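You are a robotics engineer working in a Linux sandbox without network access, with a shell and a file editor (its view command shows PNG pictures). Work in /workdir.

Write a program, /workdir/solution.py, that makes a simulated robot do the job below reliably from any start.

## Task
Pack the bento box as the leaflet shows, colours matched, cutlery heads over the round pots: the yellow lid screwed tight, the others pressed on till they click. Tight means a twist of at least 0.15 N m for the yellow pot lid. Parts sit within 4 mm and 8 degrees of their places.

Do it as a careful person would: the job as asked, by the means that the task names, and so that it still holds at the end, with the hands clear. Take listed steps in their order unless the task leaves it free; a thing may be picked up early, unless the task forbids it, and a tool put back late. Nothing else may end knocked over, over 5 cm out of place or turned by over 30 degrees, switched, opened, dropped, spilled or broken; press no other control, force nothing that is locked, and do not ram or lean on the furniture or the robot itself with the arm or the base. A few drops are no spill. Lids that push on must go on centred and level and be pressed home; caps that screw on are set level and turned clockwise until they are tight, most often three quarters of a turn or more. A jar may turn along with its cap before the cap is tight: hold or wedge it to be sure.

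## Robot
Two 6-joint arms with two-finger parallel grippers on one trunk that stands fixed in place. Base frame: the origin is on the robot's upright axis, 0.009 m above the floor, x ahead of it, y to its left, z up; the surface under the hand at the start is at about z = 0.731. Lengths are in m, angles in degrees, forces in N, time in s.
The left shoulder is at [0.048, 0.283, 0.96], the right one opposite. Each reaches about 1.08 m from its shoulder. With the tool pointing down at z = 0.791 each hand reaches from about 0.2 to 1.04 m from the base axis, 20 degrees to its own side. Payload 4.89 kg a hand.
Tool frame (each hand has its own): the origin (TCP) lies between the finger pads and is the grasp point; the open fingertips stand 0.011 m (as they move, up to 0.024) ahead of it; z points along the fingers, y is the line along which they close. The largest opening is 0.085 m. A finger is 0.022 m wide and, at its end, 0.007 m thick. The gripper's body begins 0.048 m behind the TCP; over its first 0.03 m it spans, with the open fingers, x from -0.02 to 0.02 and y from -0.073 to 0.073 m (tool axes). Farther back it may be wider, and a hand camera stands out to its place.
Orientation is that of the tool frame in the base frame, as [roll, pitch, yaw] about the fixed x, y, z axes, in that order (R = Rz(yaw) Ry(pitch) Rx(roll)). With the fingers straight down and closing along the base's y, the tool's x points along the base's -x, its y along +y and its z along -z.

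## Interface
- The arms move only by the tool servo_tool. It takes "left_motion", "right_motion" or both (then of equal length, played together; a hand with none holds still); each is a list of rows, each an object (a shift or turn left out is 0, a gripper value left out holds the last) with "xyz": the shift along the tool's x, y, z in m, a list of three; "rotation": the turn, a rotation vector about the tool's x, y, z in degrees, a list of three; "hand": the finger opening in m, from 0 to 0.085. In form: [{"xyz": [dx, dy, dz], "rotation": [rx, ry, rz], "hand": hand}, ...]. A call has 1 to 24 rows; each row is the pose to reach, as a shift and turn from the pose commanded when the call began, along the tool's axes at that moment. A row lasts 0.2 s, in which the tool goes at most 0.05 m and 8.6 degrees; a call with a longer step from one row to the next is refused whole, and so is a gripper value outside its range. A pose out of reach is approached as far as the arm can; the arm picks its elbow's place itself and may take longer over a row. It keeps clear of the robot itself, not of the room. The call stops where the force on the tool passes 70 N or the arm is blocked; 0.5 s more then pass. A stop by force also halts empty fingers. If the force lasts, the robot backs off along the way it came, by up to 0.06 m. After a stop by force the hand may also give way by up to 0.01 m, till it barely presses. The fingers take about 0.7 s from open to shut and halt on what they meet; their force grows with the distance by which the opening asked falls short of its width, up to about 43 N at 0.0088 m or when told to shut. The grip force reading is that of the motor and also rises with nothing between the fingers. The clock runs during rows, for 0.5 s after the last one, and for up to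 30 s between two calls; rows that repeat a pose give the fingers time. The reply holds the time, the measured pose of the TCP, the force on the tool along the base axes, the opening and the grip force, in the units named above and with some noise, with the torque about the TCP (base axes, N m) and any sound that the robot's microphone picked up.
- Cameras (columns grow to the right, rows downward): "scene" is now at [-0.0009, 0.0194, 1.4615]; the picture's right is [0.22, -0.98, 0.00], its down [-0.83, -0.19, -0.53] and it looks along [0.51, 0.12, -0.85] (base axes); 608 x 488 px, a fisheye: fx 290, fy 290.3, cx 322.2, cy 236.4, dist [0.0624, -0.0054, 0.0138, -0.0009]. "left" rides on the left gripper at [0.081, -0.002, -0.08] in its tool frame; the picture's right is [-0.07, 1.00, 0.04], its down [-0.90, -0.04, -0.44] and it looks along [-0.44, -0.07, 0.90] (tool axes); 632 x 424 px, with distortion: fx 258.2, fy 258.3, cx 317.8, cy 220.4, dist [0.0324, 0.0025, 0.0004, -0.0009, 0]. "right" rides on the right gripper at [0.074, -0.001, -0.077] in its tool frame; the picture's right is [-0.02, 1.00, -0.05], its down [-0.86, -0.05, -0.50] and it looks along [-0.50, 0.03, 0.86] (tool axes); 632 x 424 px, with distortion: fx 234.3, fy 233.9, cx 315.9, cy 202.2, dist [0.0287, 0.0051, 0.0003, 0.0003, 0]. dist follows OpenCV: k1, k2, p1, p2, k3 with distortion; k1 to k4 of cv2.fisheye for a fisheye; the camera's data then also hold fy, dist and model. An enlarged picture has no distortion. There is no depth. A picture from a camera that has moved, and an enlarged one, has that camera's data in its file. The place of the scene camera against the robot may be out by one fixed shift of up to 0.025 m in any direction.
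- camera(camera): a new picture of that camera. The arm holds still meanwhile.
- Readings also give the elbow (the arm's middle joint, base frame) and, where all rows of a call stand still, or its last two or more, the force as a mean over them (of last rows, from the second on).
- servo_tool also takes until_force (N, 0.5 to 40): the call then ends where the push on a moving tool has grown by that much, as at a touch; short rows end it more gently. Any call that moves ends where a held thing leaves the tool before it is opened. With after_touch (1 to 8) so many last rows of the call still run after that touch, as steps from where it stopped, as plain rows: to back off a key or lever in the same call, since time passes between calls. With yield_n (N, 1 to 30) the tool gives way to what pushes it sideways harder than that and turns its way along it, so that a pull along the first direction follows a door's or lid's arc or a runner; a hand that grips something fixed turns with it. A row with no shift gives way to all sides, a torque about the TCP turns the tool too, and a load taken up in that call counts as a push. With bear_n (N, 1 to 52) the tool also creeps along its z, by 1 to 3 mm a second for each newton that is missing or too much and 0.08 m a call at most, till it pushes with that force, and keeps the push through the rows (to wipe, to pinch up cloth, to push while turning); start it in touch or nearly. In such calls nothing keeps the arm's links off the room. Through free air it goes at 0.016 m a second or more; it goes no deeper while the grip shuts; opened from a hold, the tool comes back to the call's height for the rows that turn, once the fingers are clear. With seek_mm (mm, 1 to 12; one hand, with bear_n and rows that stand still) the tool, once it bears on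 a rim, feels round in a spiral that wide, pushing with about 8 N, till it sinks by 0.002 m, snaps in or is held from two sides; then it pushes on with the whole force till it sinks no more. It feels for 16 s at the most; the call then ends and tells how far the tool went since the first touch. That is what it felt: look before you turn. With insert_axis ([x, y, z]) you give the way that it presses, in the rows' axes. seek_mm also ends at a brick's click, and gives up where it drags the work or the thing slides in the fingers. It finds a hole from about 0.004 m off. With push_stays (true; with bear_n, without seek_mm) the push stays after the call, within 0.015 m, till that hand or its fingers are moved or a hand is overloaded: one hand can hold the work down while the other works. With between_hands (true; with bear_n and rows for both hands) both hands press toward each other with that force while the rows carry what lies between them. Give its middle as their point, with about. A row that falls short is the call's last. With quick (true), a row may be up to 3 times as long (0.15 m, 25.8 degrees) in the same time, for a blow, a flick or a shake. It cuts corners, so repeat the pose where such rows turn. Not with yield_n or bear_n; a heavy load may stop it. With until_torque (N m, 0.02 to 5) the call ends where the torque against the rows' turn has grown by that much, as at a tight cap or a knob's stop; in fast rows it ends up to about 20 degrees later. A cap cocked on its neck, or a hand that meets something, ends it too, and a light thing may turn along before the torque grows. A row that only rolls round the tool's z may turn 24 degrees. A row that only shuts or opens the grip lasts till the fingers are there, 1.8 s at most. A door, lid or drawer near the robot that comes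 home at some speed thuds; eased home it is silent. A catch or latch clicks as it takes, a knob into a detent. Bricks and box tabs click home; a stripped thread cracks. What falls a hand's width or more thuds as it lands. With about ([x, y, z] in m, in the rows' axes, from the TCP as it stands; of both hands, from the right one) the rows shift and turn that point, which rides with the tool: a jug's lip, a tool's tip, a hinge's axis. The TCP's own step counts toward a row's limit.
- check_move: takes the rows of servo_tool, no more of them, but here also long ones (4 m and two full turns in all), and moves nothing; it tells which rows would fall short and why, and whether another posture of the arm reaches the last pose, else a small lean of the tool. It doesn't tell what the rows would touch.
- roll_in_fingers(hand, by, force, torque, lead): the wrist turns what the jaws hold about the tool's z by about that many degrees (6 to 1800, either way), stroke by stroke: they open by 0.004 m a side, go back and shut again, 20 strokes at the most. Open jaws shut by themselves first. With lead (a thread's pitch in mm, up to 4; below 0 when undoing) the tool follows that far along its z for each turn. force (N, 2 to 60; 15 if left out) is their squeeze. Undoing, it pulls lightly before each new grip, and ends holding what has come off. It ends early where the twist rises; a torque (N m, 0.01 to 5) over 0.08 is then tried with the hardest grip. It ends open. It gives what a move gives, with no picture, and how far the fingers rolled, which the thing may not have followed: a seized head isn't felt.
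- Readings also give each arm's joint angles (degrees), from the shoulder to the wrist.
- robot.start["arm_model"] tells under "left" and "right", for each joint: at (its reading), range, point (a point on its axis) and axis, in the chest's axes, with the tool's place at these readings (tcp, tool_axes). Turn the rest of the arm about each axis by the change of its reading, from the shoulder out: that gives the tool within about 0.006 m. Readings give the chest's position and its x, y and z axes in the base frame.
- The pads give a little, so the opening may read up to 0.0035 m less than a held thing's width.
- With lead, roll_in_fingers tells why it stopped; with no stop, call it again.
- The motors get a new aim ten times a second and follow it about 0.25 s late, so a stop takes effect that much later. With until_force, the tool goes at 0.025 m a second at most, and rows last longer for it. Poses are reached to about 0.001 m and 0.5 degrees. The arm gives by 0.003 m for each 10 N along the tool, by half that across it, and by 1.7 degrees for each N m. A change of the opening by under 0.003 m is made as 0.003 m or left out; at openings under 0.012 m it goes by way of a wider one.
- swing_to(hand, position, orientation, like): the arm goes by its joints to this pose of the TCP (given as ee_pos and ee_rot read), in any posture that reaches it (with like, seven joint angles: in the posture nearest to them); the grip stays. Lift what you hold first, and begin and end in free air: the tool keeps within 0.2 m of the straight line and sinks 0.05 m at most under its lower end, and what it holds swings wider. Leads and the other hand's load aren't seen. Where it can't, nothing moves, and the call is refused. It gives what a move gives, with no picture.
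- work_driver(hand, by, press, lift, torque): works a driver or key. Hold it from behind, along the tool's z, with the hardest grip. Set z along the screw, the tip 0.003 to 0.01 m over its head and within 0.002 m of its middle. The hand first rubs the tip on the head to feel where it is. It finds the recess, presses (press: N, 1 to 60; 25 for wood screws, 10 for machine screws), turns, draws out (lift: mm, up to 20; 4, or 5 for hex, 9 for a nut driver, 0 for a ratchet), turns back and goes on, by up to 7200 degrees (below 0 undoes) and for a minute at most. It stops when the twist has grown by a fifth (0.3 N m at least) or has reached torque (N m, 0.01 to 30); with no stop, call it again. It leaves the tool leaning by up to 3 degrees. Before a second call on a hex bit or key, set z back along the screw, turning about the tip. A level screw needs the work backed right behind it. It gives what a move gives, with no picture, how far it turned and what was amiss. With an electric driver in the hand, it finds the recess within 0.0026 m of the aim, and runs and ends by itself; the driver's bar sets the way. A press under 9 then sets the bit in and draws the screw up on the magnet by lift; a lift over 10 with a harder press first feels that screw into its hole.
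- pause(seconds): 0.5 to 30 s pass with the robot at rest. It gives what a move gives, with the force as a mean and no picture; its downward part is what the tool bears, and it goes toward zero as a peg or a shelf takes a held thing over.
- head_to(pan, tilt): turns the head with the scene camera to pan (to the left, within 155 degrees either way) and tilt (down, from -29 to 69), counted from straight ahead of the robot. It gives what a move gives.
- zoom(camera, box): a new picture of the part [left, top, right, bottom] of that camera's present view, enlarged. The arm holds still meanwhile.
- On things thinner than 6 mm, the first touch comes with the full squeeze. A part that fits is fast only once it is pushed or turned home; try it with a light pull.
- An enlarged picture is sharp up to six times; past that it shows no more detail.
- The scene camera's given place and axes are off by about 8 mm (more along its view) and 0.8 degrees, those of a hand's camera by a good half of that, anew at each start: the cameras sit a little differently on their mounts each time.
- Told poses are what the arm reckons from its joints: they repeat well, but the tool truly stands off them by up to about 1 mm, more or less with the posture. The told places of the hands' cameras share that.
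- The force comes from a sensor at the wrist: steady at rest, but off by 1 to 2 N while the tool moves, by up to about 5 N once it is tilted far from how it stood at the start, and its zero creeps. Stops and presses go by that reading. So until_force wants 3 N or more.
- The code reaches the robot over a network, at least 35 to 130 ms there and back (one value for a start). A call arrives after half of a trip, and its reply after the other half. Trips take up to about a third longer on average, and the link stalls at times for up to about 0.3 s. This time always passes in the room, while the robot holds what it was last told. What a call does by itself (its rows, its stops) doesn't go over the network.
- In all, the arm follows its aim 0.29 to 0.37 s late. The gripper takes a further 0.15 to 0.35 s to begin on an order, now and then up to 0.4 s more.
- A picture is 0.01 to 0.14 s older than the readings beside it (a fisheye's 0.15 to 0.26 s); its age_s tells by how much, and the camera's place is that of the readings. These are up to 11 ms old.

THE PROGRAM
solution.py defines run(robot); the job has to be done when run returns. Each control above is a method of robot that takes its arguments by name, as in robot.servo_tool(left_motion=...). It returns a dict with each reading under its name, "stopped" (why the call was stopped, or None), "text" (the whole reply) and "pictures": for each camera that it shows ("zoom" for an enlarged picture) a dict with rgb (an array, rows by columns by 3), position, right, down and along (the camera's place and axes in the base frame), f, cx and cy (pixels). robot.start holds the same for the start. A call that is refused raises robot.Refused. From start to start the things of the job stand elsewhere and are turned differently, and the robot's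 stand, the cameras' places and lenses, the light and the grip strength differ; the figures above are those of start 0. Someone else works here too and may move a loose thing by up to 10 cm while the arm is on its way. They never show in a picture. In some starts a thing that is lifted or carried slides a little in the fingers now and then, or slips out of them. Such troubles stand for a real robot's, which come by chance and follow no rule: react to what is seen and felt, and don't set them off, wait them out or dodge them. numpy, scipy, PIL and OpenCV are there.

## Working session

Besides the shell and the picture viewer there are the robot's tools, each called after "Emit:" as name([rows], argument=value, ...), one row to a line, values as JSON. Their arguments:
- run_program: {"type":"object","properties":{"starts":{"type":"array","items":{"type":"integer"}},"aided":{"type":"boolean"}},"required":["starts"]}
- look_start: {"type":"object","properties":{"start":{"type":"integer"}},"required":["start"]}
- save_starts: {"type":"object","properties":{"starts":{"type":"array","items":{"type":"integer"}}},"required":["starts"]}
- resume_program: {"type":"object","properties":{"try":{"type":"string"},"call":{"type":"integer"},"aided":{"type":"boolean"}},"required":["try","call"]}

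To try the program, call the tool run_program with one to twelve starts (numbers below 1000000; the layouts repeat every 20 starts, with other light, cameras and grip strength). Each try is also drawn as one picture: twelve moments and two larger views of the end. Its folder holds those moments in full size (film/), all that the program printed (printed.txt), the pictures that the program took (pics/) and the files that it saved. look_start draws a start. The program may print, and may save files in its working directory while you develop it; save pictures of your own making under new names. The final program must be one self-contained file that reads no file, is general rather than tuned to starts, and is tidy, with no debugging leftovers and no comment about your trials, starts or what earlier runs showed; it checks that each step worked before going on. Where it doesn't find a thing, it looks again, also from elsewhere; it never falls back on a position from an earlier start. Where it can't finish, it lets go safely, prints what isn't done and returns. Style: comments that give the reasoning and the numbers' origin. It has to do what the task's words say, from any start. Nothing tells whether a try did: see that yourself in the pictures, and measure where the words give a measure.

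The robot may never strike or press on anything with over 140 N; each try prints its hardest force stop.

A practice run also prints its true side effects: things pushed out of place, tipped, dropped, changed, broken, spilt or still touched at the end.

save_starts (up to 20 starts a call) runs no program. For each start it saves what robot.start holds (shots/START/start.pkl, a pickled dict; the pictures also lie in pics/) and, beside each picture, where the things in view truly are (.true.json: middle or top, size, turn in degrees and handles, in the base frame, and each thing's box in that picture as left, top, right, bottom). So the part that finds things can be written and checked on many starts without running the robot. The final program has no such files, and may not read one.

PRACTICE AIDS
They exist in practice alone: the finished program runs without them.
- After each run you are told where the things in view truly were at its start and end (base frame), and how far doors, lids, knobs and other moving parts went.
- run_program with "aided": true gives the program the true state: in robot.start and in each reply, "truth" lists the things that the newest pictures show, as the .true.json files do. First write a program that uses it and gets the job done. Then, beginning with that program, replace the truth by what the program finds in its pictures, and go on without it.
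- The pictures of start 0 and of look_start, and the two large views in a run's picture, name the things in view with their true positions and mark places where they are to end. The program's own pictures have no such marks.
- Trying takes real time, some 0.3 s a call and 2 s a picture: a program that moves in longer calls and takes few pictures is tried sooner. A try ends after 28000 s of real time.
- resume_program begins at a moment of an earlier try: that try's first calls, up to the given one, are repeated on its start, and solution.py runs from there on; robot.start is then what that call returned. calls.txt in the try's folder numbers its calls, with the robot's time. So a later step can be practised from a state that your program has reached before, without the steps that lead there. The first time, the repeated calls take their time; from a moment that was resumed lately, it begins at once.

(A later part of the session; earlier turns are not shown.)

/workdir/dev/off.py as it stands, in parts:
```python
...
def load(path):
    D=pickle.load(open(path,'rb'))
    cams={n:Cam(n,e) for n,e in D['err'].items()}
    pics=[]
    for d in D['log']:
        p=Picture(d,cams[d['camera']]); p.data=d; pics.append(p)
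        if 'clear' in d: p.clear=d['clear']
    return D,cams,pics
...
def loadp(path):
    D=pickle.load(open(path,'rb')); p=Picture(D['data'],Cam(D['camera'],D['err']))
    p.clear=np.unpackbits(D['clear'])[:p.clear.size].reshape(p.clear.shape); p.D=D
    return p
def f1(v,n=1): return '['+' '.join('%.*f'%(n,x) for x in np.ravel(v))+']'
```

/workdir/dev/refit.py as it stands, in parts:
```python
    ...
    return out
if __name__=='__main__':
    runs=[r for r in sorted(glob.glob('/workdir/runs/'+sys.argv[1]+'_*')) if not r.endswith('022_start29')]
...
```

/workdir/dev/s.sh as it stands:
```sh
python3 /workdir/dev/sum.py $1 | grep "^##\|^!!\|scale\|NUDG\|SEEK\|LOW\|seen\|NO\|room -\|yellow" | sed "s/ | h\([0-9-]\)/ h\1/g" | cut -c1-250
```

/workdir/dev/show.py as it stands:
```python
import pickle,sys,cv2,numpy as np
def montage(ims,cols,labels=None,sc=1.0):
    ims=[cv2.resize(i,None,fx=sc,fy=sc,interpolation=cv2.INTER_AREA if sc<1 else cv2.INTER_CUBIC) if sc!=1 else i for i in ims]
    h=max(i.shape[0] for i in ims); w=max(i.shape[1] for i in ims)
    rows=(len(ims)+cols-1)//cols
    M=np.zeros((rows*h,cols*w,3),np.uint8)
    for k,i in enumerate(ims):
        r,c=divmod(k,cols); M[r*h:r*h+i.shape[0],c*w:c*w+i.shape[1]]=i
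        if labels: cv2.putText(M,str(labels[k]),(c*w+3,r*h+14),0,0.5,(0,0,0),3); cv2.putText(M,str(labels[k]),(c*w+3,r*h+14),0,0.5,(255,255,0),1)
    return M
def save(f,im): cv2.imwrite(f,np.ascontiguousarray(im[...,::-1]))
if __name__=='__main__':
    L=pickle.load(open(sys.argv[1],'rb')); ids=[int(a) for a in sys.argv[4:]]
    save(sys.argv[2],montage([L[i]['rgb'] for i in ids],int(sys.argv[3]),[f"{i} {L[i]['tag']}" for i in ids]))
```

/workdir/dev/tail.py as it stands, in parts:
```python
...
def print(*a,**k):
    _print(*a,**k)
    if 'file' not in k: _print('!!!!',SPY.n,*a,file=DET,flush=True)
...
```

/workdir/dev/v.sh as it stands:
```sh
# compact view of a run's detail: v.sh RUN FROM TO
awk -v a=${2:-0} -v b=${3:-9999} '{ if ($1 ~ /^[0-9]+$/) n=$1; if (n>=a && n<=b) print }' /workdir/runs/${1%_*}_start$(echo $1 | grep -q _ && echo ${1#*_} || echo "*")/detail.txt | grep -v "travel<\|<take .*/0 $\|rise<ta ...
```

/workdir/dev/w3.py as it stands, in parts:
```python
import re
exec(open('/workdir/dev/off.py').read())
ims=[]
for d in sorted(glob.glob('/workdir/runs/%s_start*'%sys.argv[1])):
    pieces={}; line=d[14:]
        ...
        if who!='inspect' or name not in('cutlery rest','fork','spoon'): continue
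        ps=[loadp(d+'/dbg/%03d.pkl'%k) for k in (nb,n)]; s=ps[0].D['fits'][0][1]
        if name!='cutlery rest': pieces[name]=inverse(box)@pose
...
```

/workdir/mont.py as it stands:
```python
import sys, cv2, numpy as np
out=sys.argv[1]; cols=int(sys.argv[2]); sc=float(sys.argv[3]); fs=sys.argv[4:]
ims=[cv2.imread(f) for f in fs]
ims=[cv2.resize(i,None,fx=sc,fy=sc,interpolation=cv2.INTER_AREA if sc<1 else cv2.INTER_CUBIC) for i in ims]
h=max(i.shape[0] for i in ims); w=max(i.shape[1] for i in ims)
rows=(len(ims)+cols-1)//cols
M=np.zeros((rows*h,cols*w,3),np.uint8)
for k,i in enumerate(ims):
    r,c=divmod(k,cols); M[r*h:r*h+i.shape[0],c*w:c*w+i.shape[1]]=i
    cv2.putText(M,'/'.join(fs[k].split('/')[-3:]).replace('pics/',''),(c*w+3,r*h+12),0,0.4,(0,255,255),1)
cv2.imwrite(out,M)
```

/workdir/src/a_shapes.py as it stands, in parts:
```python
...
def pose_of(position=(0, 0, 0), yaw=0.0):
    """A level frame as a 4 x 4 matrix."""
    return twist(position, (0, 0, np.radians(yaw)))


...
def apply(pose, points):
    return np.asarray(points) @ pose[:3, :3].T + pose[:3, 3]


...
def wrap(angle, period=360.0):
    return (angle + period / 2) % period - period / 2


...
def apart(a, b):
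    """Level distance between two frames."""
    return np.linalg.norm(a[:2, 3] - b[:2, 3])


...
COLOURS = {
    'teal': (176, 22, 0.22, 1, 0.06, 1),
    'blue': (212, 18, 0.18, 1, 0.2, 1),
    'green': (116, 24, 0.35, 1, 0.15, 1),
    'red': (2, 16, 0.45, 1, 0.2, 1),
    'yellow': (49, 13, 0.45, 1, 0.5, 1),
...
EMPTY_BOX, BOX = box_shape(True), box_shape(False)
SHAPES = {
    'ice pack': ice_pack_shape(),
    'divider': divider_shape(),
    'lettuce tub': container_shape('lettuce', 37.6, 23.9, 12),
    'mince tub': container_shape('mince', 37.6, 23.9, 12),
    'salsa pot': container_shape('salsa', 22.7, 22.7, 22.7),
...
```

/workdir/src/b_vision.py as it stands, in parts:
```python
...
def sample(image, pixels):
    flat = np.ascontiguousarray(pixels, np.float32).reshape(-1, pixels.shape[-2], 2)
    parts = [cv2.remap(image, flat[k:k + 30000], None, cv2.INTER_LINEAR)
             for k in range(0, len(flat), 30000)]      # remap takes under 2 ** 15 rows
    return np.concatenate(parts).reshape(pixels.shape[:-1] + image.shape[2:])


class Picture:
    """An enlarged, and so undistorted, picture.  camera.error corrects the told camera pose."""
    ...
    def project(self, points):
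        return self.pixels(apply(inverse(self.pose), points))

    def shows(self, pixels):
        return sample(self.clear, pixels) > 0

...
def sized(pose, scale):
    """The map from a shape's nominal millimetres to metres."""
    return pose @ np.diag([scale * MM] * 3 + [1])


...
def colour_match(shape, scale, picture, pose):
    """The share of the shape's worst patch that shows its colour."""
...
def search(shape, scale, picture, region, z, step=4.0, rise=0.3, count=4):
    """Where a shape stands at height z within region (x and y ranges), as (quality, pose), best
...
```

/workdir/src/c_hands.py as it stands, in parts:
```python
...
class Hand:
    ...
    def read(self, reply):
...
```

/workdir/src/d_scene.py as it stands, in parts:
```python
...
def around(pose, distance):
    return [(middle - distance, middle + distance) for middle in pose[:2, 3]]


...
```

Emit:
run_program(starts=[40,42,43,44,47,48], aided=true)

```text
start 40: the program ran to its end; ended at 945 s after 546 calls; force stops 0; side effects: none; picture: runs/028_start40/film.png
truly, at the start (base frame, m): bento box middle [0.504, 0.025, 0.769], turned -91.0 degrees; ice pack middle [0.371, -0.044, 0.754], turned 178.0 degrees; divider middle [0.541, -0.193, 0.76], turned 81.0 degrees; divider middle [0.578, -0.199, 0.76], turned 81.0 degrees; lettuce tub middle [0.671, -0.272, 0.751], turned 143.0 degrees; mince tub middle [0.34, -0.192, 0.751], turned -157.0 degrees; salsa pot middle [0.396, -0.312, 0.751], turned -88.0 degrees; dressing pot middle [0.668, -0.004, 0.751], turned 33.0 degrees; travel fork middle [0.345, 0.497, 0.736], turned -89.0 degrees; travel spoon middle [0.428, 0.261, 0.736], turned -77.0 degrees; cutlery rest middle [0.558, 0.434, 0.739], turned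 -11.0 degrees; green tub lid middle [0.474, -0.16, 0.737], turned -109.0 degrees; brown tub lid middle [0.717, -0.443, 0.737], turned 179.0 degrees; red pot lid middle [0.502, -0.358, 0.737], turned -173.0 degrees; yellow pot lid middle [0.54, -0.463, 0.737], turned -97.0 degrees; bento lid middle [0.598, 0.269, 0.75], turned 3.0 degrees
truly, at the end (base frame, m): bento box middle [0.507, 0.028, 0.769], turned -91.0 degrees; ice pack middle [0.506, 0.027, 0.758], turned 89.0 degrees; divider middle [0.506, -0.033, 0.758], turned 90.0 degrees; divider middle [0.508, 0.087, 0.758], turned 89.0 degrees; lettuce tub middle [0.553, 0.089, 0.755], turned -91.0 degrees; mince tub middle [0.463, 0.09, 0.755], turned -91.0 degrees; dressing pot middle [0.461, -0.033, 0.755], turned 23.0 degrees; travel fork middle [0.521, 0.028, 0.795], turned -91.0 degrees; travel spoon middle [0.492, 0.027, 0.795], turned -91.0 degrees; cutlery rest middle [0.507, 0.028, 0.789], turned -91.0 degrees; green tub lid middle [0.553, 0.089, 0.773], turned -91.0 degrees; brown tub lid middle [0.463, 0.09, 0.773], turned -91.0 degrees; red pot lid middle [0.552, -0.034, 0.773], turned -174.0 degrees; bento lid middle [0.507, 0.028, 0.817], turned 89.0 degrees; divider rack middle [0.56, -0.196, 0.741], turned -99.0 degrees
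left: [] calls 546 cpu 29

start 42: the program ran to its end; ended at 1215 s after 702 calls; force stops 0; side effects: none; picture: runs/028_start42/film.png
truly, at the start (base frame, m): bento box middle [0.68, 0.01, 0.769], turned -95.0 degrees; ice pack middle [0.539, 0.074, 0.754], turned 163.0 degrees; divider middle [0.487, -0.132, 0.759], turned -4.0 degrees; divider middle [0.496, -0.171, 0.759], turned -4.0 degrees; lettuce tub middle [0.61, -0.198, 0.751], turned 62.0 degrees; mince tub middle [0.81, -0.157, 0.751], turned -109.0 degrees; salsa pot middle [0.734, -0.363, 0.751], turned 89.0 degrees; dressing pot middle [0.72, -0.185, 0.751], turned 103.0 degrees; travel fork middle [0.499, 0.46, 0.736], turned -86.0 degrees; travel spoon middle [0.469, 0.129, 0.736], turned -105.0 degrees; cutlery rest middle [0.569, 0.325, 0.738], turned -99.0 degrees; green tub lid middle [0.512, -0.42, 0.737], turned 51.0 degrees; brown tub lid middle [0.56, -0.298, 0.737], turned 176.0 degrees; red pot lid middle [0.805, -0.439, 0.737], turned 3.0 degrees; yellow pot lid middle [0.723, -0.526, 0.737], turned 158.0 degrees; bento lid middle [0.751, 0.329, 0.75], turned 180.0 degrees
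truly, at the end (base frame, m): bento box middle [0.682, 0.006, 0.769], turned -97.0 degrees; ice pack middle [0.681, 0.006, 0.758], turned 84.0 degrees; divider middle [0.689, 0.067, 0.758], turned 83.0 degrees; divider middle [0.674, -0.056, 0.758], turned 85.0 degrees; lettuce tub middle [0.734, 0.063, 0.755], turned 84.0 degrees; mince tub middle [0.644, 0.073, 0.755], turned -97.0 degrees; salsa pot middle [0.72, -0.06, 0.755], turned 82.0 degrees; dressing pot middle [0.63, -0.05, 0.755], turned 59.0 degrees; travel fork middle [0.697, 0.004, 0.795], turned -96.0 degrees; travel spoon middle [0.669, 0.008, 0.795], turned -97.0 degrees; cutlery rest middle [0.683, 0.006, 0.789], turned -97.0 degrees; brown tub lid middle [0.644, 0.073, 0.773], turned -97.0 degrees; red pot lid middle [0.72, -0.06, 0.773], turned -3.0 degrees; bento lid middle [0.682, 0.006, 0.818], turned -96.0 degrees; divider rack middle [0.497, -0.152, 0.74], turned 176.0 degrees
the divider does not go in; trying again
the lettuce tub is no longer where it was seen; trying again
the yellow lid slipped in the fingers; trying again
left: [] calls 702 cpu 40

start 43: the program ran to its end; ended at 926 s after 520 calls; force stops 0; side effects: none; picture: runs/028_start43/film.png
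truly, at the start (base frame, m): bento box middle [0.553, -0.025, 0.781], turned -167.0 degrees; ice pack middle [0.385, -0.187, 0.767], turned 164.0 degrees; divider middle [0.602, -0.279, 0.772], turned 105.0 degrees; divider middle [0.638, -0.269, 0.772], turned 105.0 degrees; lettuce tub middle [0.511, -0.275, 0.764], turned -92.0 degrees; mince tub middle [0.385, -0.336, 0.764], turned 157.0 degrees; salsa pot middle [0.643, -0.523, 0.764], turned 115.0 degrees; dressing pot middle [0.72, -0.229, 0.764], turned 30.0 degrees; travel fork middle [0.361, 0.277, 0.749], turned -103.0 degrees; travel spoon middle [0.338, 0.089, 0.749], turned -96.0 degrees; cutlery rest middle [0.425, 0.239, 0.751], turned -100.0 degrees; green tub lid middle [0.376, -0.476, 0.75], turned 119.0 degrees; brown tub lid middle [0.66, -0.441, 0.75], turned 24.0 degrees; red pot lid middle [0.469, -0.536, 0.75], turned 130.0 degrees; yellow pot lid middle [0.463, -0.609, 0.75], turned -99.0 degrees; bento lid middle [0.618, 0.205, 0.763], turned 178.0 degrees
truly, at the end (base frame, m): bento box middle [0.554, -0.023, 0.781], turned -167.0 degrees; ice pack middle [0.554, -0.022, 0.771], turned 14.0 degrees; divider middle [0.614, -0.009, 0.771], turned -168.0 degrees; divider middle [0.496, -0.036, 0.771], turned -166.0 degrees; lettuce tub middle [0.624, -0.052, 0.768], turned -167.0 degrees; dressing pot middle [0.486, 0.007, 0.768], turned -50.0 degrees; travel fork middle [0.559, -0.037, 0.806], turned -167.0 degrees; cutlery rest middle [0.555, -0.023, 0.801], turned -167.0 degrees; brown tub lid middle [0.604, 0.034, 0.785], turned 13.0 degrees; bento lid middle [0.554, -0.023, 0.829], turned -167.0 degrees; divider rack middle [0.62, -0.274, 0.753], turned -75.0 degrees
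left: [] calls 520 cpu 26

start 44: the program ran to its end; ended at 277 s after 96 calls; force stops 0; side effects: none; picture: runs/028_start44/film.png
truly, at the start (base frame, m): bento box middle [0.589, 0.079, 0.783], turned 105.0 degrees; ice pack middle [0.451, 0.013, 0.768], turned 21.0 degrees; divider middle [0.74, -0.12, 0.774], turned 88.0 degrees; divider middle [0.777, -0.121, 0.774], turned 88.0 degrees; lettuce tub middle [0.615, -0.111, 0.765], turned 60.0 degrees; mince tub middle [0.542, -0.211, 0.765], turned -15.0 degrees; salsa pot middle [0.768, 0.03, 0.765], turned 77.0 degrees; dressing pot middle [0.556, -0.428, 0.765], turned 49.0 degrees; travel fork middle [0.386, 0.455, 0.751], turned -84.0 degrees; travel spoon middle [0.399, 0.23, 0.751], turned 101.0 degrees; cutlery rest middle [0.529, 0.363, 0.753], turned -99.0 degrees; green tub lid middle [0.746, -0.262, 0.752], turned -85.0 degrees; brown tub lid middle [0.646, -0.238, 0.752], turned 178.0 degrees; red pot lid middle [0.527, -0.342, 0.752], turned 41.0 degrees; yellow pot lid middle [0.467, -0.116, 0.752], turned 91.0 degrees; bento lid middle [0.717, 0.413, 0.764], turned -1.0 degrees
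truly, at the end (base frame, m): bento box middle [0.589, 0.079, 0.783], turned 105.0 degrees; ice pack middle [0.451, 0.013, 0.768], turned 21.0 degrees; divider middle [0.74, -0.12, 0.774], turned 88.0 degrees; divider middle [0.777, -0.121, 0.774], turned 88.0 degrees; lettuce tub middle [0.615, -0.111, 0.765], turned 60.0 degrees; mince tub middle [0.542, -0.211, 0.765], turned -15.0 degrees; salsa pot middle [0.768, 0.03, 0.765], turned 77.0 degrees; dressing pot middle [0.556, -0.428, 0.765], turned 49.0 degrees; travel fork middle [0.386, 0.455, 0.751], turned -84.0 degrees; travel spoon middle [0.399, 0.23, 0.751], turned 101.0 degrees; cutlery rest middle [0.529, 0.363, 0.753], turned -99.0 degrees; green tub lid middle [0.746, -0.262, 0.752], turned -85.0 degrees; brown tub lid middle [0.646, -0.238, 0.752], turned 178.0 degrees; red pot lid middle [0.527, -0.342, 0.752], turned 41.0 degrees; yellow pot lid middle [0.467, -0.116, 0.752], turned 91.0 degrees; bento lid middle [0.717, 0.413, 0.764], turned -1.0 degrees
the ice pack is not where it was seen; trying again
the ice pack is not where it was seen; trying again
the ice pack is not where it was seen; trying again
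gave up: the ice pack is not where it was seen
left: [['ice pack'], ['divider', 'divider'], ['lettuce tub', 'mince tub', 'salsa pot', 'dressing pot'], ['green lid', 'brown lid', 'red lid', 'yellow lid'], ['cutlery rest'], ['spoon', 'fork'], ['box lid']] calls 96 cpu 112

start 47: the program ran to its end; ended at 974 s after 550 calls; force stops 0; side effects: none; picture: runs/028_start47/film.png
truly, at the start (base frame, m): bento box middle [0.543, 0.033, 0.785], turned 168.0 degrees; ice pack middle [0.355, 0.044, 0.77], turned 168.0 degrees; divider middle [0.352, -0.171, 0.776], turned -39.0 degrees; divider middle [0.329, -0.199, 0.776], turned -39.0 degrees; lettuce tub middle [0.55, -0.159, 0.767], turned 96.0 degrees; mince tub middle [0.717, -0.188, 0.767], turned -68.0 degrees; salsa pot middle [0.339, -0.429, 0.767], turned 164.0 degrees; dressing pot middle [0.43, -0.31, 0.767], turned -25.0 degrees; travel fork middle [0.343, 0.447, 0.753], turned -92.0 degrees; travel spoon middle [0.345, 0.263, 0.753], turned -104.0 degrees; cutlery rest middle [0.44, 0.3, 0.755], turned -91.0 degrees; green tub lid middle [0.53, -0.308, 0.754], turned 78.0 degrees; brown tub lid middle [0.454, -0.16, 0.754], turned -10.0 degrees; red pot lid middle [0.629, -0.287, 0.754], turned -143.0 degrees; yellow pot lid middle [0.619, -0.413, 0.754], turned 4.0 degrees; bento lid middle [0.588, 0.308, 0.766], turned -98.0 degrees
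truly, at the end (base frame, m): bento box middle [0.546, 0.033, 0.785], turned 168.0 degrees; ice pack middle [0.546, 0.034, 0.775], turned 168.0 degrees; divider middle [0.488, 0.046, 0.774], turned -12.0 degrees; lettuce tub middle [0.595, -0.023, 0.771], turned 168.0 degrees; mince tub middle [0.614, 0.063, 0.771], turned -12.0 degrees; cutlery rest middle [0.546, 0.032, 0.804], turned 168.0 degrees; green tub lid middle [0.595, -0.023, 0.788], turned -12.0 degrees; brown tub lid middle [0.614, 0.063, 0.788], turned -13.0 degrees; red pot lid middle [0.478, 0.002, 0.788], turned -65.0 degrees; yellow pot lid middle [0.497, 0.088, 0.788], turned -48.0 degrees; bento lid middle [0.546, 0.033, 0.832], turned 168.0 degrees; divider rack middle [0.34, -0.185, 0.757], turned 141.0 degrees
the divider slipped in the fingers; trying again
left: [] calls 550 cpu 36

start 48: the program ran to its end; ended at 1066 s after 574 calls; force stops 0; side effects: none; picture: runs/028_start48/film.png
truly, at the start (base frame, m): bento box middle [0.706, -0.012, 0.769], turned -85.0 degrees; ice pack middle [0.538, 0.021, 0.754], turned -3.0 degrees; divider middle [0.643, -0.569, 0.759], turned 92.0 degrees; divider middle [0.682, -0.567, 0.759], turned -88.0 degrees; lettuce tub middle [0.483, -0.189, 0.75], turned -19.0 degrees; mince tub middle [0.556, -0.296, 0.75], turned 81.0 degrees; salsa pot middle [0.753, -0.535, 0.75], turned -82.0 degrees; dressing pot middle [0.535, -0.117, 0.75], turned -11.0 degrees; travel fork middle [0.475, 0.049, 0.735], turned 77.0 degrees; travel spoon middle [0.425, 0.326, 0.735], turned 99.0 degrees; cutlery rest middle [0.499, 0.269, 0.738], turned -92.0 degrees; green tub lid middle [0.506, -0.379, 0.736], turned -17.0 degrees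; brown tub lid middle [0.503, -0.532, 0.736], turned -93.0 degrees; red pot lid middle [0.712, -0.399, 0.736], turned -109.0 degrees; yellow pot lid middle [0.721, -0.284, 0.736], turned 34.0 degrees; bento lid middle [0.68, 0.31, 0.749], turned -94.0 degrees
truly, at the end (base frame, m): bento box middle [0.71, -0.009, 0.769], turned -85.0 degrees; ice pack middle [0.711, -0.008, 0.758], turned -85.0 degrees; lettuce tub middle [0.75, 0.059, 0.755], turned -85.0 degrees; mince tub middle [0.658, 0.05, 0.755], turned -85.0 degrees; dressing pot middle [0.671, -0.075, 0.755], turned -11.0 degrees; travel fork middle [0.725, -0.007, 0.795], turned -85.0 degrees; cutlery rest middle [0.71, -0.009, 0.789], turned -85.0 degrees; red pot lid middle [0.762, -0.067, 0.773], turned -104.0 degrees; yellow pot lid middle [0.671, -0.075, 0.773], turned 175.0 degrees; bento lid middle [0.71, -0.009, 0.818], turned 95.0 degrees; divider rack middle [0.662, -0.568, 0.74], turned -88.0 degrees
the brown lid slipped in the fingers; trying again
left: [] calls 574 cpu 38
```

```bash
cd /workdir && sh dev/s.sh 028; python3 dev/check.py 028 | grep -B1 start; grep -v "^[0-9]* [lr] " runs/028_start44/detail.txt | cut -c1-400 | head -30
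```

```text
## 028_start40
scale 1.0456 table 0.7308  15
   56 ice pack room 8.9 | held 0.86/0.91 | [-0.4 0.9 0.3] | LOW 72 fit box_is_there box 0.67 | insp 0.66 -0.4 -0.1
   84 divider room 14.4 | held 1.00/1.00 | NUDGES 2 [0.2 -0.7 0.1] | insp 1.00 0.2 0.6
   115 divider room 29.7 | held 0.83/0.83 | NUDGES 3 [1.6 0.5 -0.6] | insp 1.00 0.9 -0.7
   226 lettuce tub room 74.9 | held 0.90/0.90 | NUDGES 1 [-0.2 0.2 -0.1] | insp 1.00 -0.1 -0.8
   289 yellow lid room 115.8 | held 1.00/1.00 | [-0.1 0.3 -4.5] h4.2 h3.1 h1.7 h0.4 h0.2 | T0.24ok | insp 1.00 0.4 0.8
   481 fork room 145.6 | held 0.84/0.94 seen [-2.2 0.5 1.3] tilt 0.0 true [0.7 -0.2 -0.9] 0 | NUDGES 4 [-1.7 -0.2 0.4] | insp 0.85 -1.5 -1.0
!!!! 546 left: [] calls 546 cpu 29
## 028_start42
scale 1.0560 table 0.7309  15
   86 divider room 13.4 | held 1.00/1.00 | NUDGES 4 False off [-1.1 -0.4 -43.6] | held 1.00/1.00 | NUDGES 10 False off [-2.2 0.2 -43.8] | held 1.00/1.00 | SEEK | NUDGES 10 False off [-2.0 0.1 -49.0] | [-0.1 0.4 -7.5]
!!!! 172 the divider does not go in; trying again
   178 divider room 13.4 | held 0.90/1.00 seen [0.3 0.3 5.9] tilt 0.0 true [-0.1 0.5 5.4] 0 | NUDGES 4 False off [-1.5 0.3 -43.8] | held 1.00/1.00 | NUDGES 2 [0.2 -1.5 0.4] | insp 0.75 0.4 0.3
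   223 divider room 30.0 | held 0.62/0.92 seen [0.3 -0.2 3.7] tilt 0.1 true [0.5 0.9 3.4] 0 | NUDGES 4 False off [-1.4 -0.1 -43.7] | held 0.91/0.91 | NUDGES 10 False off [-2.6 0.1 -43.8] | held 0.92/0.92 | SEEK | [0.5 -1.1 0.5] | insp 0.86 1.5 0.8
   317 dressing pot room 5.3 | held 0.78/0.81 seen [-0.4 0.2 1.4] tilt 0.4 true [1.7 0.7 -0.2] 1 | [-0.2 0.5 1.6] | insp 1.00 -0.4 0.2
   343 lettuce tub room 40.7 | LOW 346 fit take lettuce tub 0.22
!!!! 346 the lettuce tub is no longer where it was seen; trying again
   405 yellow lid room 43.3
!!!! 417 the yellow lid slipped in the fingers; trying again
   458 yellow lid room 82.9 | held 1.00/1.00 | [-0.2 0.5 -4.6] h4.6 h3.4 h2.0 h0.7 h0.4 | T0.24ok | insp 1.00 1.6 0.8
   523 brown lid room 28.2 | held 0.93/0.93 seen [0.0 0.1 1.7] tilt 0.1 true [0.2 0.6 0.4] 0 | [-0.1 0.5 0.4] h1.4 | snap['30'] | insp 1.00 -0.4 0.1
   646 fork room 88.3 | held 0.73/0.87 seen [-0.5 0.5 1.5] tilt 0.3 true [-0.5 0.3 0.4] 1 | [0.0 0.1 0.1] | insp 0.91 -1.0 -1.5
!!!! 702 left: [] calls 702 cpu 40
## 028_start43
scale 1.0366 table 0.7437  15
   117 divider room 29.4 | held 0.85/0.85 | [-0.4 0.0 -0.5] | LOW 133 fit box_is_there box 0.50 | insp 1.00 1.3 0.2
   197 mince tub room 59.7 | held 1.00/1.00 | [0.0 0.1 0.8] | LOW 211 fit box_is_there box 0.61 | insp 1.00 0.5 0.5
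   318 yellow lid room 53.6 | held 1.00/1.00 | [-0.2 0.2 -3.6] h3.8 h2.7 h1.4 h0.2 | T0.24ok | insp 1.00 0.6 0.7
!!!! 520 left: [] calls 520 cpu 26
## 028_start44
scale 1.0143 table 0.7460  15
!!!! 55 the ice pack is not where it was seen; trying again
!!!! 66 the ice pack is not where it was seen; trying again
!!!! 79 the ice pack is not where it was seen; trying again
!!!! 94 gave up: the ice pack is not where it was seen
!!!! 96 left: [['ice pack'], ['divider', 'divider'], ['lettuce tub', 'mince tub', 'salsa p
## 028_start47
scale 1.0163 table 0.7479  15
!!!! 96 the divider slipped in the fingers; trying again
   100 divider room 13.1 | held 1.00/1.00 | [-0.6 0.1 -0.4] | LOW 116 fit box_is_there box 0.65 | insp 0.67 -0.1 0.4
   235 lettuce tub room 62.5 | held 0.93/0.95 seen [-0.5 0.2 -1.7] tilt 0.2 true [0.0 0.1 -2.9] 1 | [0.1 0.4 0.4] | insp 1.00 0.5 -0.7
   295 yellow lid room 54.1 | held 1.00/1.00 | [0.1 -0.2 -3.8] h3.9 h2.8 h1.5 h0.3 | T0.24ok | insp 1.00 -0.6 0.6
   476 fork room 107.9 | held 0.86/0.88 seen [0.2 0.3 0.1] tilt 0.1 true [-0.4 0.2 3.4] 3 | NUDGES 4 False off [-2.0 0.2 -7.6] | held 0.86/0.97 seen [-0.6 -0.0 3.1] tilt 1.8 true [-0.6 0.1 2.5] 2 | NUDGES 1 [-0.1 0.7 -1.3] | insp 0.84 1.1 -0.1
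!!!! 550 left: [] calls 550 cpu 36
## 028_start48
scale 1.0721 table 0.7299  15
   56 ice pack room 15.2 | held 0.72/0.79 | [-0.6 -0.2 1.5] | LOW 72 fit box_is_there box 0.00 | held 0.73/0.79 | [-0.3 0.1 0.8] | insp 0.86 -0.3 0.6
   94 divider room 19.9 | held 0.76/1.00 seen [0.2 0.4 6.9] tilt 0.1 true [1.2 -0.7 5.5] 0 | [-0.1 0.0 0.8] | LOW 110 fit box_is_there box 0.64 | insp 1.00 -0.0 -0.1
   122 divider room 30.2 | held 0.96/1.00 | NUDGES 3 [1.6 -0.0 0.6] | insp 0.98 -0.3 -0.4
   261 yellow lid room 46.3 | held 1.00/1.00 | [-0.3 0.0 -5.6] h4.8 h3.8 h2.4 h1.2 h0.1 | T0.24ok | insp 1.00 1.1 -0.2
!!!! 410 the brown lid slipped in the fingers; trying again
   480 fork room 54.3 | held 0.90/0.92 | NUDGES 3 [1.5 0.3 -1.5] | insp 0.93 -1.5 -0.2
!!!! 574 left: [] calls 574 cpu 38
==== state 52 left [['ice pack']] cpu 29
leaflet [871.5 56.0] 4.0 0.24150081836280493
scale 1.0143 table 0.7460 lettuce tub [611 -111] 59; divider [741 -122] 87; red lid [525 -343] 0; dressing pot [554 -430] 0; ice pack [444 13] 111; yellow lid [465 -116] 0; green lid [753 -267] 94; divider [779 -124] 87; spoon [395 229] 100; cutlery rest [535 368] -99; mince tub [542 -213] 164; brown lid [642 -238] 177; box lid [710 410] 0; fork [382 452] -85; salsa pot [763 29] 0
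!!!! 55 the ice pack is not where it was seen; trying again
    61 search ice pack [0.41 0.31] [457.4 -2.4 746.2] 111.1
    62 search ice pack [0.92 0.48 0.38 0.32] [451.0 13.2 746.0] 111.1
!!!! 66 the ice pack is not where it was seen; trying again
    74 search ice pack [0.37 0.30] [456.8 -1.6 746.1] 111.2
    75 search ice pack [0.94 0.39 0.37 0.35] [450.9 13.1 745.9] 111.1
!!!! 79 the ice pack is not where it was seen; trying again
    87 search ice pack [0.44 0.42 0.27 0.15] [445.8 58.4 746.1] 111.5
    87 search ice pack [0.48 0.46 0.30 0.00] [444.6 64.2 750.0] 111.5
    90 search ice pack [0.94 0.47 0.34 0.27] [451.1 12.6 746.1] 111.2
!!!! 94 gave up: the ice pack is not where it was seen
!!!! 96 left: [['ice pack'], ['divider', 'divider'], ['lettuce tub', 'mince tub', 'salsa pot', 'dressing pot'], ['green lid', 'brown lid', 'red lid', 'yellow lid'], ['cutlery rest'], ['spoon', 'fork'], ['box lid']] calls 96 cpu 112
```

```bash
cd /workdir && R=runs/028_start44/dbg; python3 mont.py tmp/a.png 3 0.7 $R/054.jpg $R/055.jpg $R/061.jpg $R/062.jpg $R/065.jpg $R/066.jpg; sh dev/v.sh 028_44 52 66; grep "^\(5[3-9]\|6[0-6]\) " runs/028_start44/detail.txt | cut -c1-140
```

```text
!!!! 55 the ice pack is not where it was seen; trying again
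 61 search ice pack [0.41 0.31] [457.4 -2.4 746.2] 111.1
 62 search ice pack [0.92 0.48 0.38 0.32] [451.0 13.2 746.0] 111.1
!!!! 66 the ice pack is not where it was seen; trying again
53 l move<travel<approach 16  p [444.4 12.8 901.7] [179.8 -0.1 111.0] F [0.2 0.1 -0.1] T [0.01 0.04 -0.02] w 85.3/0 
56 l move<travel<park<head_pictures 16  p [450.0 420.0 1049.7] [179.9 0.1 -179.9] F [0.1 -0.3 0.1] T [0.06 0.03 0.00] w 85.3/0 
60 r move<travel<approach 16  p [451.8 -8.6 902.8] [179.9 0.0 111.0] F [0.1 -1.5 0.4] T [0.22 0.00 0.00] w 85.3/0 
63 r move<travel<park<make_room_for 16  p [449.8 -421.0 1050.5] [179.8 0.2 -180.0] F [-0.2 -0.2 0.6] T [0.03 -0.02 0.00] w 85.3/0 
64 l move<travel<approach 16  p [451.8 12.6 863.3] [-179.9 0.2 111.0] F [-0.5 0.3 -0.1] T [-0.06 -0.07 0.01] w 85.3/0 
```

View /workdir/tmp/a.png

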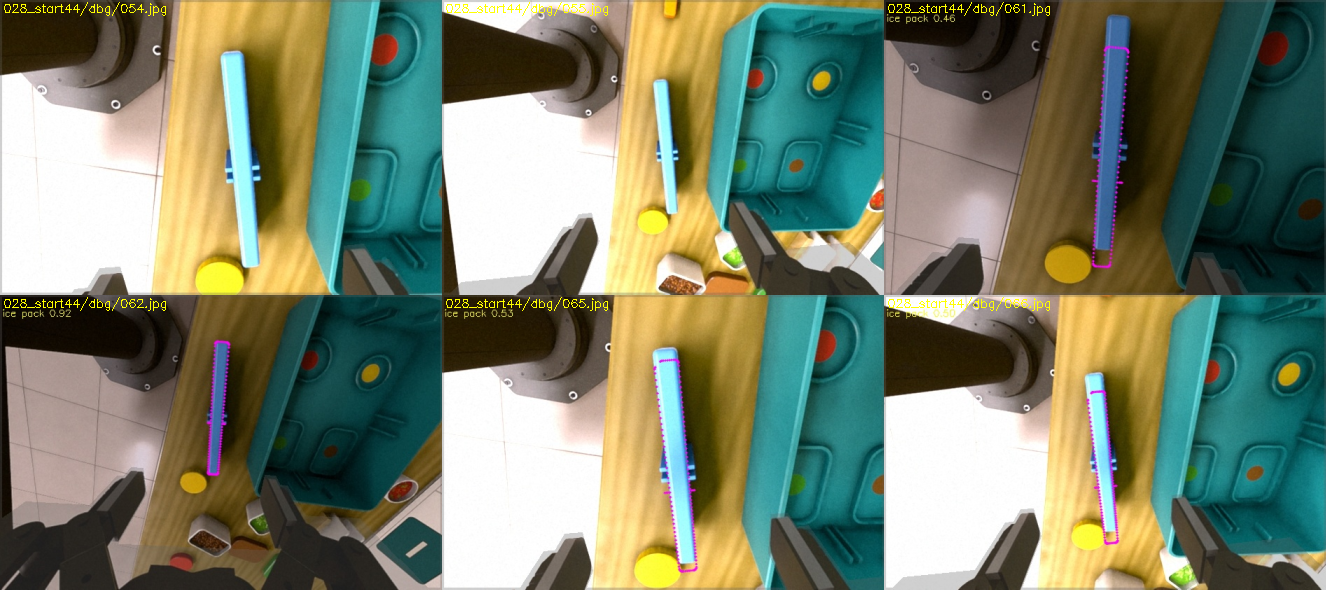

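```bash
cd /workdir && cat > dev/cols.py <<'E'
exec(open('/workdir/dev/off.py').read())
res={}; cams={}
for f in sorted(glob.glob('/workdir/runs/02[0-9]_start*/dbg/*.pkl')):
    D=pickle.load(open(f,'rb'))
    best={}
    for n,s,po,su in D['fits']:
        if su>best.get(n,(0,0,0.8))[2]: best[n]=(s,po,su)
    if not best: continue
    if D['camera']!='scene':
        n=max(best,key=lambda n:best[n][2])
    p=loadp(f)
    for n,(s,po,su) in best.items():
        sh=SHAPES.get(n,BOX if n=='box' else None)
        if sh is None: continue
        if D['truth']:
            TN={'spoon':'travel spoon','fork':'travel fork','green lid':'green tub lid','brown lid':'brown tub lid','red lid':'red pot lid','yellow lid':'yellow pot lid','box lid':'bento lid','box':'bento box'}
            if not any(t['name']==TN.get(n,n) and np.linalg.norm(np.array(t['centre'][:2])-po[:2,3])<0.015 for t in D['truth']): continue
        else: continue
        c,pts=sh.patches[0]; px=p.project(apply(sized(po,s),pts)); ok=p.shows(px)
        if ok.sum()<3: continue
        rgb=np.median(sample(p.smooth,px)[ok],0); hsv=cv2.cvtColor(rgb[None,None].astype(np.float32),cv2.COLOR_RGB2HSV)[0,0]
        hsv[0]=wrap(hsv[0]-COLOURS[c][0])+COLOURS[c][0]
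        res.setdefault(n,[]).append((*hsv,colour_match(sh,s,p,po),f[14:].replace('_start','_').replace('/dbg/',':')[:-4]))
        if n=='box': cams.setdefault((f.split('/')[3],D['camera']),[]).append(hsv)
pickle.dump(res,open('/workdir/tmp/cols.pkl','wb'))
for n,r in res.items():
    a=np.array([x[:4] for x in r]); c=(SHAPES.get(n,BOX)).patches[0][0]
    print('%-13s %4d h %s s %s v %s match %s'%(n,len(a),f1(np.percentile(a[:,0],(0,3,50,97,100)),0),f1(np.percentile(a[:,1],(0,3,50,100)),2),f1(np.percentile(a[:,2],(0,3,50,97,100)),2),f1(np.percentile(a[:,3],(0,3)),2)),COLOURS[c],r[a[:,3].argmin()][4])
v=sorted((round(float(np.median(np.array(h)[:,2])),2),k[0][-7:],k[1]) for k,h in cams.items() if k[1]!='scene'); print(v[:4],v[-8:])
E
python3 dev/cols.py; python3 - <<'E'
exec(open('/workdir/dev/off.py').read())
p=loadp('/workdir/runs/028_start44/dbg/054.pkl')
print((p.rgb[200,315:365:2]*255).astype(int).tolist())
E
```

```text
lettuce tub    258 h [76 78 86 94 98] s [0.52 0.60 0.72 0.94] v [0.24 0.30 0.50 0.65 0.74] match [0.40 1.00] (92, 28, 0.25, 1, 0.15, 1) 022_29:360
mince tub      240 h [7 19 28 34 37] s [0.41 0.64 0.81 0.94] v [0.15 0.20 0.28 0.37 0.41] match [0.40 0.87] (24, 26, 0.15, 1, 0.04, 0.6) 028_42:532
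salsa pot      209 h [1 3 12 19 21] s [0.71 0.76 0.91 0.99] v [0.33 0.36 0.54 0.82 0.95] match [0.27 0.73] (12, 30, 0.35, 1, 0.2, 1) 022_3:243
dressing pot   223 h [30 33 39 47 51] s [0.39 0.51 0.68 0.88] v [0.37 0.42 0.71 0.97 1.00] match [0.13 0.53] (40, 15, 0.3, 1, 0.4, 1) 026_23:229
green lid      225 h [102 103 109 117 121] s [0.60 0.62 0.75 0.97] v [0.28 0.36 0.49 0.63 0.73] match [0.67 1.00] (116, 24, 0.35, 1, 0.15, 1) 028_43:051
brown lid      186 h [24 25 32 38 41] s [0.52 0.65 0.77 0.97] v [0.23 0.27 0.38 0.50 0.52] match [0.93 1.00] (28, 13, 0.42, 1, 0.12, 0.7) 025_29:355
red lid        203 h [-4 -3 6 12 13] s [0.72 0.79 0.89 1.00] v [0.42 0.46 0.64 0.88 0.99] match [0.67 1.00] (2, 16, 0.45, 1, 0.2, 1) 024_20:049
yellow lid     182 h [45 45 49 57 60] s [0.67 0.76 0.93 1.00] v [0.45 0.50 0.77 0.98 1.00] match [0.13 0.50] (49, 13, 0.45, 1, 0.5, 1) 028_43:330
ice pack       166 h [180 199 205 213 213] s [0.22 0.52 0.60 0.78] v [0.48 0.59 0.80 0.98 1.00] match [0.00 0.75] (212, 18, 0.18, 1, 0.2, 1) 028_44:087
divider        332 h [-177 -70 38 149 179] s [0.00 0.01 0.07 0.23] v [0.43 0.50 0.80 1.00 1.00] match [0.40 0.60] (0, 180, 0, 0.3, 0.4, 1) 026_21:123
cutlery rest   269 h [-178 -71 45 157 176] s [0.00 0.02 0.07 0.19] v [0.44 0.56 0.80 0.98 1.00] match [0.33 0.50] (0, 180, 0, 0.3, 0.4, 1) 026_22:491
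box lid        154 h [169 171 181 188 189] s [0.48 0.54 0.67 0.87] v [0.32 0.34 0.44 0.58 0.66] match [0.60 0.80] (176, 22, 0.22, 1, 0.06, 1) 025_24:519
spoon          175 h [19 22 29 33 35] s [0.52 0.77 0.95 1.00] v [0.48 0.54 0.82 1.00 1.00] match [0.00 0.62] (26, 13, 0.5, 1, 0.5, 1) 022_3:044
box            708 h [26 169 178 187 190] s [0.23 0.82 0.93 1.00] v [0.06 0.09 0.21 0.33 0.43] match [0.38 0.50] (176, 22, 0.22, 1, 0.06, 1) 021_7:043
fork           120 h [23 26 28 33 34] s [0.75 0.83 0.94 1.00] v [0.45 0.51 0.73 0.99 1.00] match [0.38 0.62] (26, 13, 0.5, 1, 0.5, 1) 026_21:445
[(0.07, 'start22', 'left'), (0.1, 'start40', 'left'), (0.11, 'start20', 'left'), (0.12, 'start29', 'right')] [(0.24, 'start27', 'right'), (0.25, '_start5', 'left'), (0.26, 'start25', 'left'), (0.27, '_start5', 'right'), (0.3, '_start2', 'right'), (0.3, 'start20', 'right'), (0.3, 'start49', 'left'), (0.31, 'start49', 'right')]
[[191, 155, 84], [187, 150, 80], [171, 139, 67], [178, 141, 71], [171, 139, 69], [163, 133, 78], [183, 199, 192], [187, 249, 250], [216, 255, 255], [200, 253, 253], [162, 253, 251], [162, 255, 254], [159, 252, 251], [161, 251, 253], [164, 255, 255], [162, 255, 255], [160, 252, 252], [159, 255, 254], [156, 254, 255], [120, 218, 255], [80, 162, 231], [59, 109, 144], [27, 32, 22], [44, 38, 7], [43, 38, 0]]
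```

```bash
cd /workdir && cat > dev/expo.py <<'E'
# searches on approach pictures brought to extreme exposures / casts
import re,os
os.environ['OMP_NUM_THREADS']='1'; os.environ['OPENBLAS_NUM_THREADS']='1'
exec(open('/workdir/dev/off.py').read())
from multiprocessing import Pool
cv2.setNumThreads(1)
MED={'lettuce tub':.5,'mince tub':.28,'salsa pot':.54,'dressing pot':.71,'green lid':.49,'brown lid':.38,'red lid':.64,'yellow lid':.77,'ice pack':.8,'divider':.85,'cutlery rest':.85,'box lid':.44,'spoon':.8,'fork':.8}
CASES=[(0.52,(1,1,1)),(1.65,(1,1,1)),(1.0,(1.08,1,0.9)),(1.0,(0.92,1,1.1)),(1.0,(1,1.07,1)),(1.0,(1,0.93,1))]
jobs=[]
for d in sorted(glob.glob('/workdir/runs/%s_start*'%sys.argv[1])):
    last=None
    for l in open(d+'/detail.txt'):
        m=re.match(r'\s*(\d+) search',l)
        if m: last=int(m[1])
        m=re.match(r'== approach (.*) \[(.*?)\] (\S+)',l)
        if m and (len(sys.argv)<3 or m[1] in sys.argv[2:]): jobs.append((d,last,m[1],pose_of(np.array(m[2].split(),float)/1000,float(m[3]))))
def relit(p,g):
    q=Picture(dict(p.D['data'],rgb=np.clip(p.D['data']['rgb']*g,0,255).astype(np.uint8)),p.camera); q.clear=p.clear; return q
def work(j):
    d,n,name,pose=j; p=loadp(d+'/dbg/%03d.pkl'%n); s=p.D['fits'][0][1]; sh=SHAPES[name]
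    px=p.project(apply(sized(pose,s),sh.patches[0][1])); v=np.median(sample(p.smooth,px)[p.shows(px)].max(-1))/MED[name]
    out=[]
    for e,c in CASES:
        q=relit(p,np.array(c)*(e/v if e!=1 else 1))
        r=search(sh,s,q,around(pose,0.016),pose[2,3])
        out.append((r[0][0],1000*apart(r[0][1],pose)) if r else (0,0))
    return name,d[14:].replace('_start','_')+':%d'%n,out
if __name__=='__main__':
    R=Pool(os.cpu_count()).map(work,jobs)
    for name in MED:
        r=[x for x in R if x[0]==name]
        if not r: continue
        a=np.array([x[2] for x in r])
        print('%-13s %d'%(name,len(r)),' | '.join('%2d %.2f %.1f'%((a[:,k,0]<0.5).sum(),a[:,k,0].min(),a[a[:,k,0]>0.5,k,1].max(initial=0)) for k in range(len(CASES))),r[a[:,:,0].min(1).argmin()][1])
E
nproc; time python3 dev/expo.py '02[68]'
```

```text
2
lettuce tub   12  0 0.93 0.1 |  0 0.87 0.1 |  0 0.93 0.1 |  0 1.00 0.1 |  0 0.99 0.1 |  0 0.93 0.1 026_25:203
mince tub     11  0 0.99 0.0 |  0 0.73 0.1 |  0 0.87 0.1 |  0 0.99 0.1 |  0 0.99 0.1 |  0 0.99 0.1 028_47:209
salsa pot     13  0 0.76 0.1 |  0 0.76 0.1 |  0 0.76 0.1 |  0 0.70 0.1 |  0 0.76 0.1 |  0 0.76 0.1 026_22:180
dressing pot  11 11 0.00 0.0 |  2 0.00 0.1 |  0 0.92 0.1 |  1 0.00 0.1 |  0 0.85 0.1 |  0 0.90 0.1 026_21:141
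green lid     11  0 0.98 0.1 |  0 0.98 0.1 |  0 0.98 0.1 |  0 0.98 0.1 |  0 0.98 0.1 |  0 0.98 0.1 026_23:427
brown lid     12  0 0.93 0.1 |  0 0.94 0.1 |  0 0.94 0.1 |  1 0.00 0.1 |  1 0.00 0.1 |  0 0.94 0.1 026_23:297
red lid       11  0 1.00 0.1 |  0 1.00 0.1 |  0 1.00 0.1 |  0 1.00 0.1 |  0 1.00 0.1 |  0 1.00 0.1 026_21:346
yellow lid    12 12 0.00 0.0 |  0 1.00 0.1 |  0 1.00 0.1 |  1 0.00 0.1 |  1 0.00 0.1 |  0 1.00 0.1 026_21:245
ice pack      11  0 0.79 0.0 | 10 0.00 0.1 |  1 0.00 0.1 |  0 0.78 0.1 |  0 0.78 0.0 |  0 0.79 0.1 026_21:57
divider       24 15 0.00 0.1 |  0 0.94 0.3 |  5 0.00 0.1 |  1 0.49 7.3 |  1 0.49 18.5 |  1 0.49 18.5 026_21:86
cutlery rest  11  0 0.62 0.1 |  0 0.57 0.7 |  0 0.63 0.1 |  0 0.91 0.1 |  0 0.90 0.1 |  0 0.91 0.1 026_49:449
box lid       10  0 0.59 0.1 |  0 0.90 0.1 |  1 0.19 0.1 |  0 0.93 0.1 |  0 0.91 0.1 |  0 0.91 0.1 026_26:508
spoon         12 12 0.00 0.0 |  9 0.00 1.6 |  0 0.93 2.6 |  0 0.81 2.5 |  0 0.92 2.5 |  0 0.81 2.6 026_21:469
fork          10 10 0.00 0.0 |  6 0.00 0.4 |  0 0.85 0.2 |  0 0.93 0.6 |  0 0.91 0.4 |  0 0.92 0.5 026_21:442
real	0m26.679s
user	0m49.247s
sys	0m2.923s
```

Emit:
save_starts(starts=[60,61,62,63,64,65,66,67,68,69,80,81,82,83,84,85,86,87,88,89])

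```text
shots/60: start.pkl, pics/000_scene.true.json, pics/000_right.true.json, pics/000_left.true.json
shots/61: start.pkl, pics/000_scene.true.json, pics/000_right.true.json, pics/000_left.true.json
shots/62: start.pkl, pics/000_scene.true.json, pics/000_right.true.json, pics/000_left.true.json
shots/63: start.pkl, pics/000_scene.true.json, pics/000_right.true.json, pics/000_left.true.json
shots/64: start.pkl, pics/000_scene.true.json, pics/000_right.true.json, pics/000_left.true.json
shots/65: start.pkl, pics/000_scene.true.json, pics/000_right.true.json, pics/000_left.true.json
shots/66: start.pkl, pics/000_scene.true.json, pics/000_right.true.json, pics/000_left.true.json
shots/67: start.pkl, pics/000_scene.true.json, pics/000_right.true.json, pics/000_left.true.json
shots/68: start.pkl, pics/000_scene.true.json, pics/000_right.true.json, pics/000_left.true.json
shots/69: start.pkl, pics/000_scene.true.json, pics/000_right.true.json, pics/000_left.true.json
shots/80: start.pkl, pics/000_scene.true.json, pics/000_right.true.json, pics/000_left.true.json
shots/81: start.pkl, pics/000_scene.true.json, pics/000_right.true.json, pics/000_left.true.json
shots/82: start.pkl, pics/000_scene.true.json, pics/000_right.true.json, pics/000_left.true.json
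shots/83: start.pkl, pics/000_scene.true.json, pics/000_right.true.json, pics/000_left.true.json
shots/84: start.pkl, pics/000_scene.true.json, pics/000_right.true.json, pics/000_left.true.json
shots/85: start.pkl, pics/000_scene.true.json, pics/000_right.true.json, pics/000_left.true.json
shots/86: start.pkl, pics/000_scene.true.json, pics/000_right.true.json, pics/000_left.true.json
shots/87: start.pkl, pics/000_scene.true.json, pics/000_right.true.json, pics/000_left.true.json
shots/88: start.pkl, pics/000_scene.true.json, pics/000_right.true.json, pics/000_left.true.json
shots/89: start.pkl, pics/000_scene.true.json, pics/000_right.true.json, pics/000_left.true.json
```

Emit:
save_starts(starts=[100,101,102,103,104,105,106,107,108,109,120,121,122,123,124,125,126,127,128,129])

```text
shots/100: start.pkl, pics/000_scene.true.json, pics/000_right.true.json, pics/000_left.true.json
shots/101: start.pkl, pics/000_scene.true.json, pics/000_right.true.json, pics/000_left.true.json
shots/102: start.pkl, pics/000_scene.true.json, pics/000_right.true.json, pics/000_left.true.json
shots/103: start.pkl, pics/000_scene.true.json, pics/000_right.true.json, pics/000_left.true.json
shots/104: start.pkl, pics/000_scene.true.json, pics/000_right.true.json, pics/000_left.true.json
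shots/105: start.pkl, pics/000_scene.true.json, pics/000_right.true.json, pics/000_left.true.json
shots/106: start.pkl, pics/000_scene.true.json, pics/000_right.true.json, pics/000_left.true.json
shots/107: start.pkl, pics/000_scene.true.json, pics/000_right.true.json, pics/000_left.true.json
shots/108: start.pkl, pics/000_scene.true.json, pics/000_right.true.json, pics/000_left.true.json
shots/109: start.pkl, pics/000_scene.true.json, pics/000_right.true.json, pics/000_left.true.json
shots/120: start.pkl, pics/000_scene.true.json, pics/000_right.true.json, pics/000_left.true.json
shots/121: start.pkl, pics/000_scene.true.json, pics/000_right.true.json, pics/000_left.true.json
shots/122: start.pkl, pics/000_scene.true.json, pics/000_right.true.json, pics/000_left.true.json
shots/123: start.pkl, pics/000_scene.true.json, pics/000_right.true.json, pics/000_left.true.json
shots/124: start.pkl, pics/000_scene.true.json, pics/000_right.true.json, pics/000_left.true.json
shots/125: start.pkl, pics/000_scene.true.json, pics/000_right.true.json, pics/000_left.true.json
shots/126: start.pkl, pics/000_scene.true.json, pics/000_right.true.json, pics/000_left.true.json
shots/127: start.pkl, pics/000_scene.true.json, pics/000_right.true.json, pics/000_left.true.json
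shots/128: start.pkl, pics/000_scene.true.json, pics/000_right.true.json, pics/000_left.true.json
shots/129: start.pkl, pics/000_scene.true.json, pics/000_right.true.json, pics/000_left.true.json
```

```bash
cd /workdir && ls shots | tr '\n' ' '; ls shots/60 shots/60/pics; python3 - <<'E'
import pickle,numpy as np,cv2
ims=[]
for n in list(range(60,70))+list(range(80,90))+list(range(100,110))+list(range(120,130)):
    S=pickle.load(open(f'/workdir/shots/{n}/start.pkl','rb'))['pictures']
    ims.append(np.vstack([cv2.resize(S[c]['rgb'],(150,96),interpolation=cv2.INTER_AREA) for c in('scene','left','right')]))
cv2.imwrite('/workdir/tmp/a.png',np.vstack([np.hstack(ims[k:k+10]) for k in range(0,40,10)])[...,::-1])
E
```

```text
0 1 100 101 102 103 104 105 106 107 108 109 120 121 122 123 124 125 126 127 128 129 2 3 4 5 6 60 61 62 63 64 65 66 67 68 69 7 8 80 81 82 83 84 85 86 87 88 89 9 shots/60:
pics
start.pkl

shots/60/pics:
000_left.json
000_left.png
000_left.true.json
000_right.json
000_right.png
000_right.true.json
000_scene.json
000_scene.png
000_scene.true.json
```

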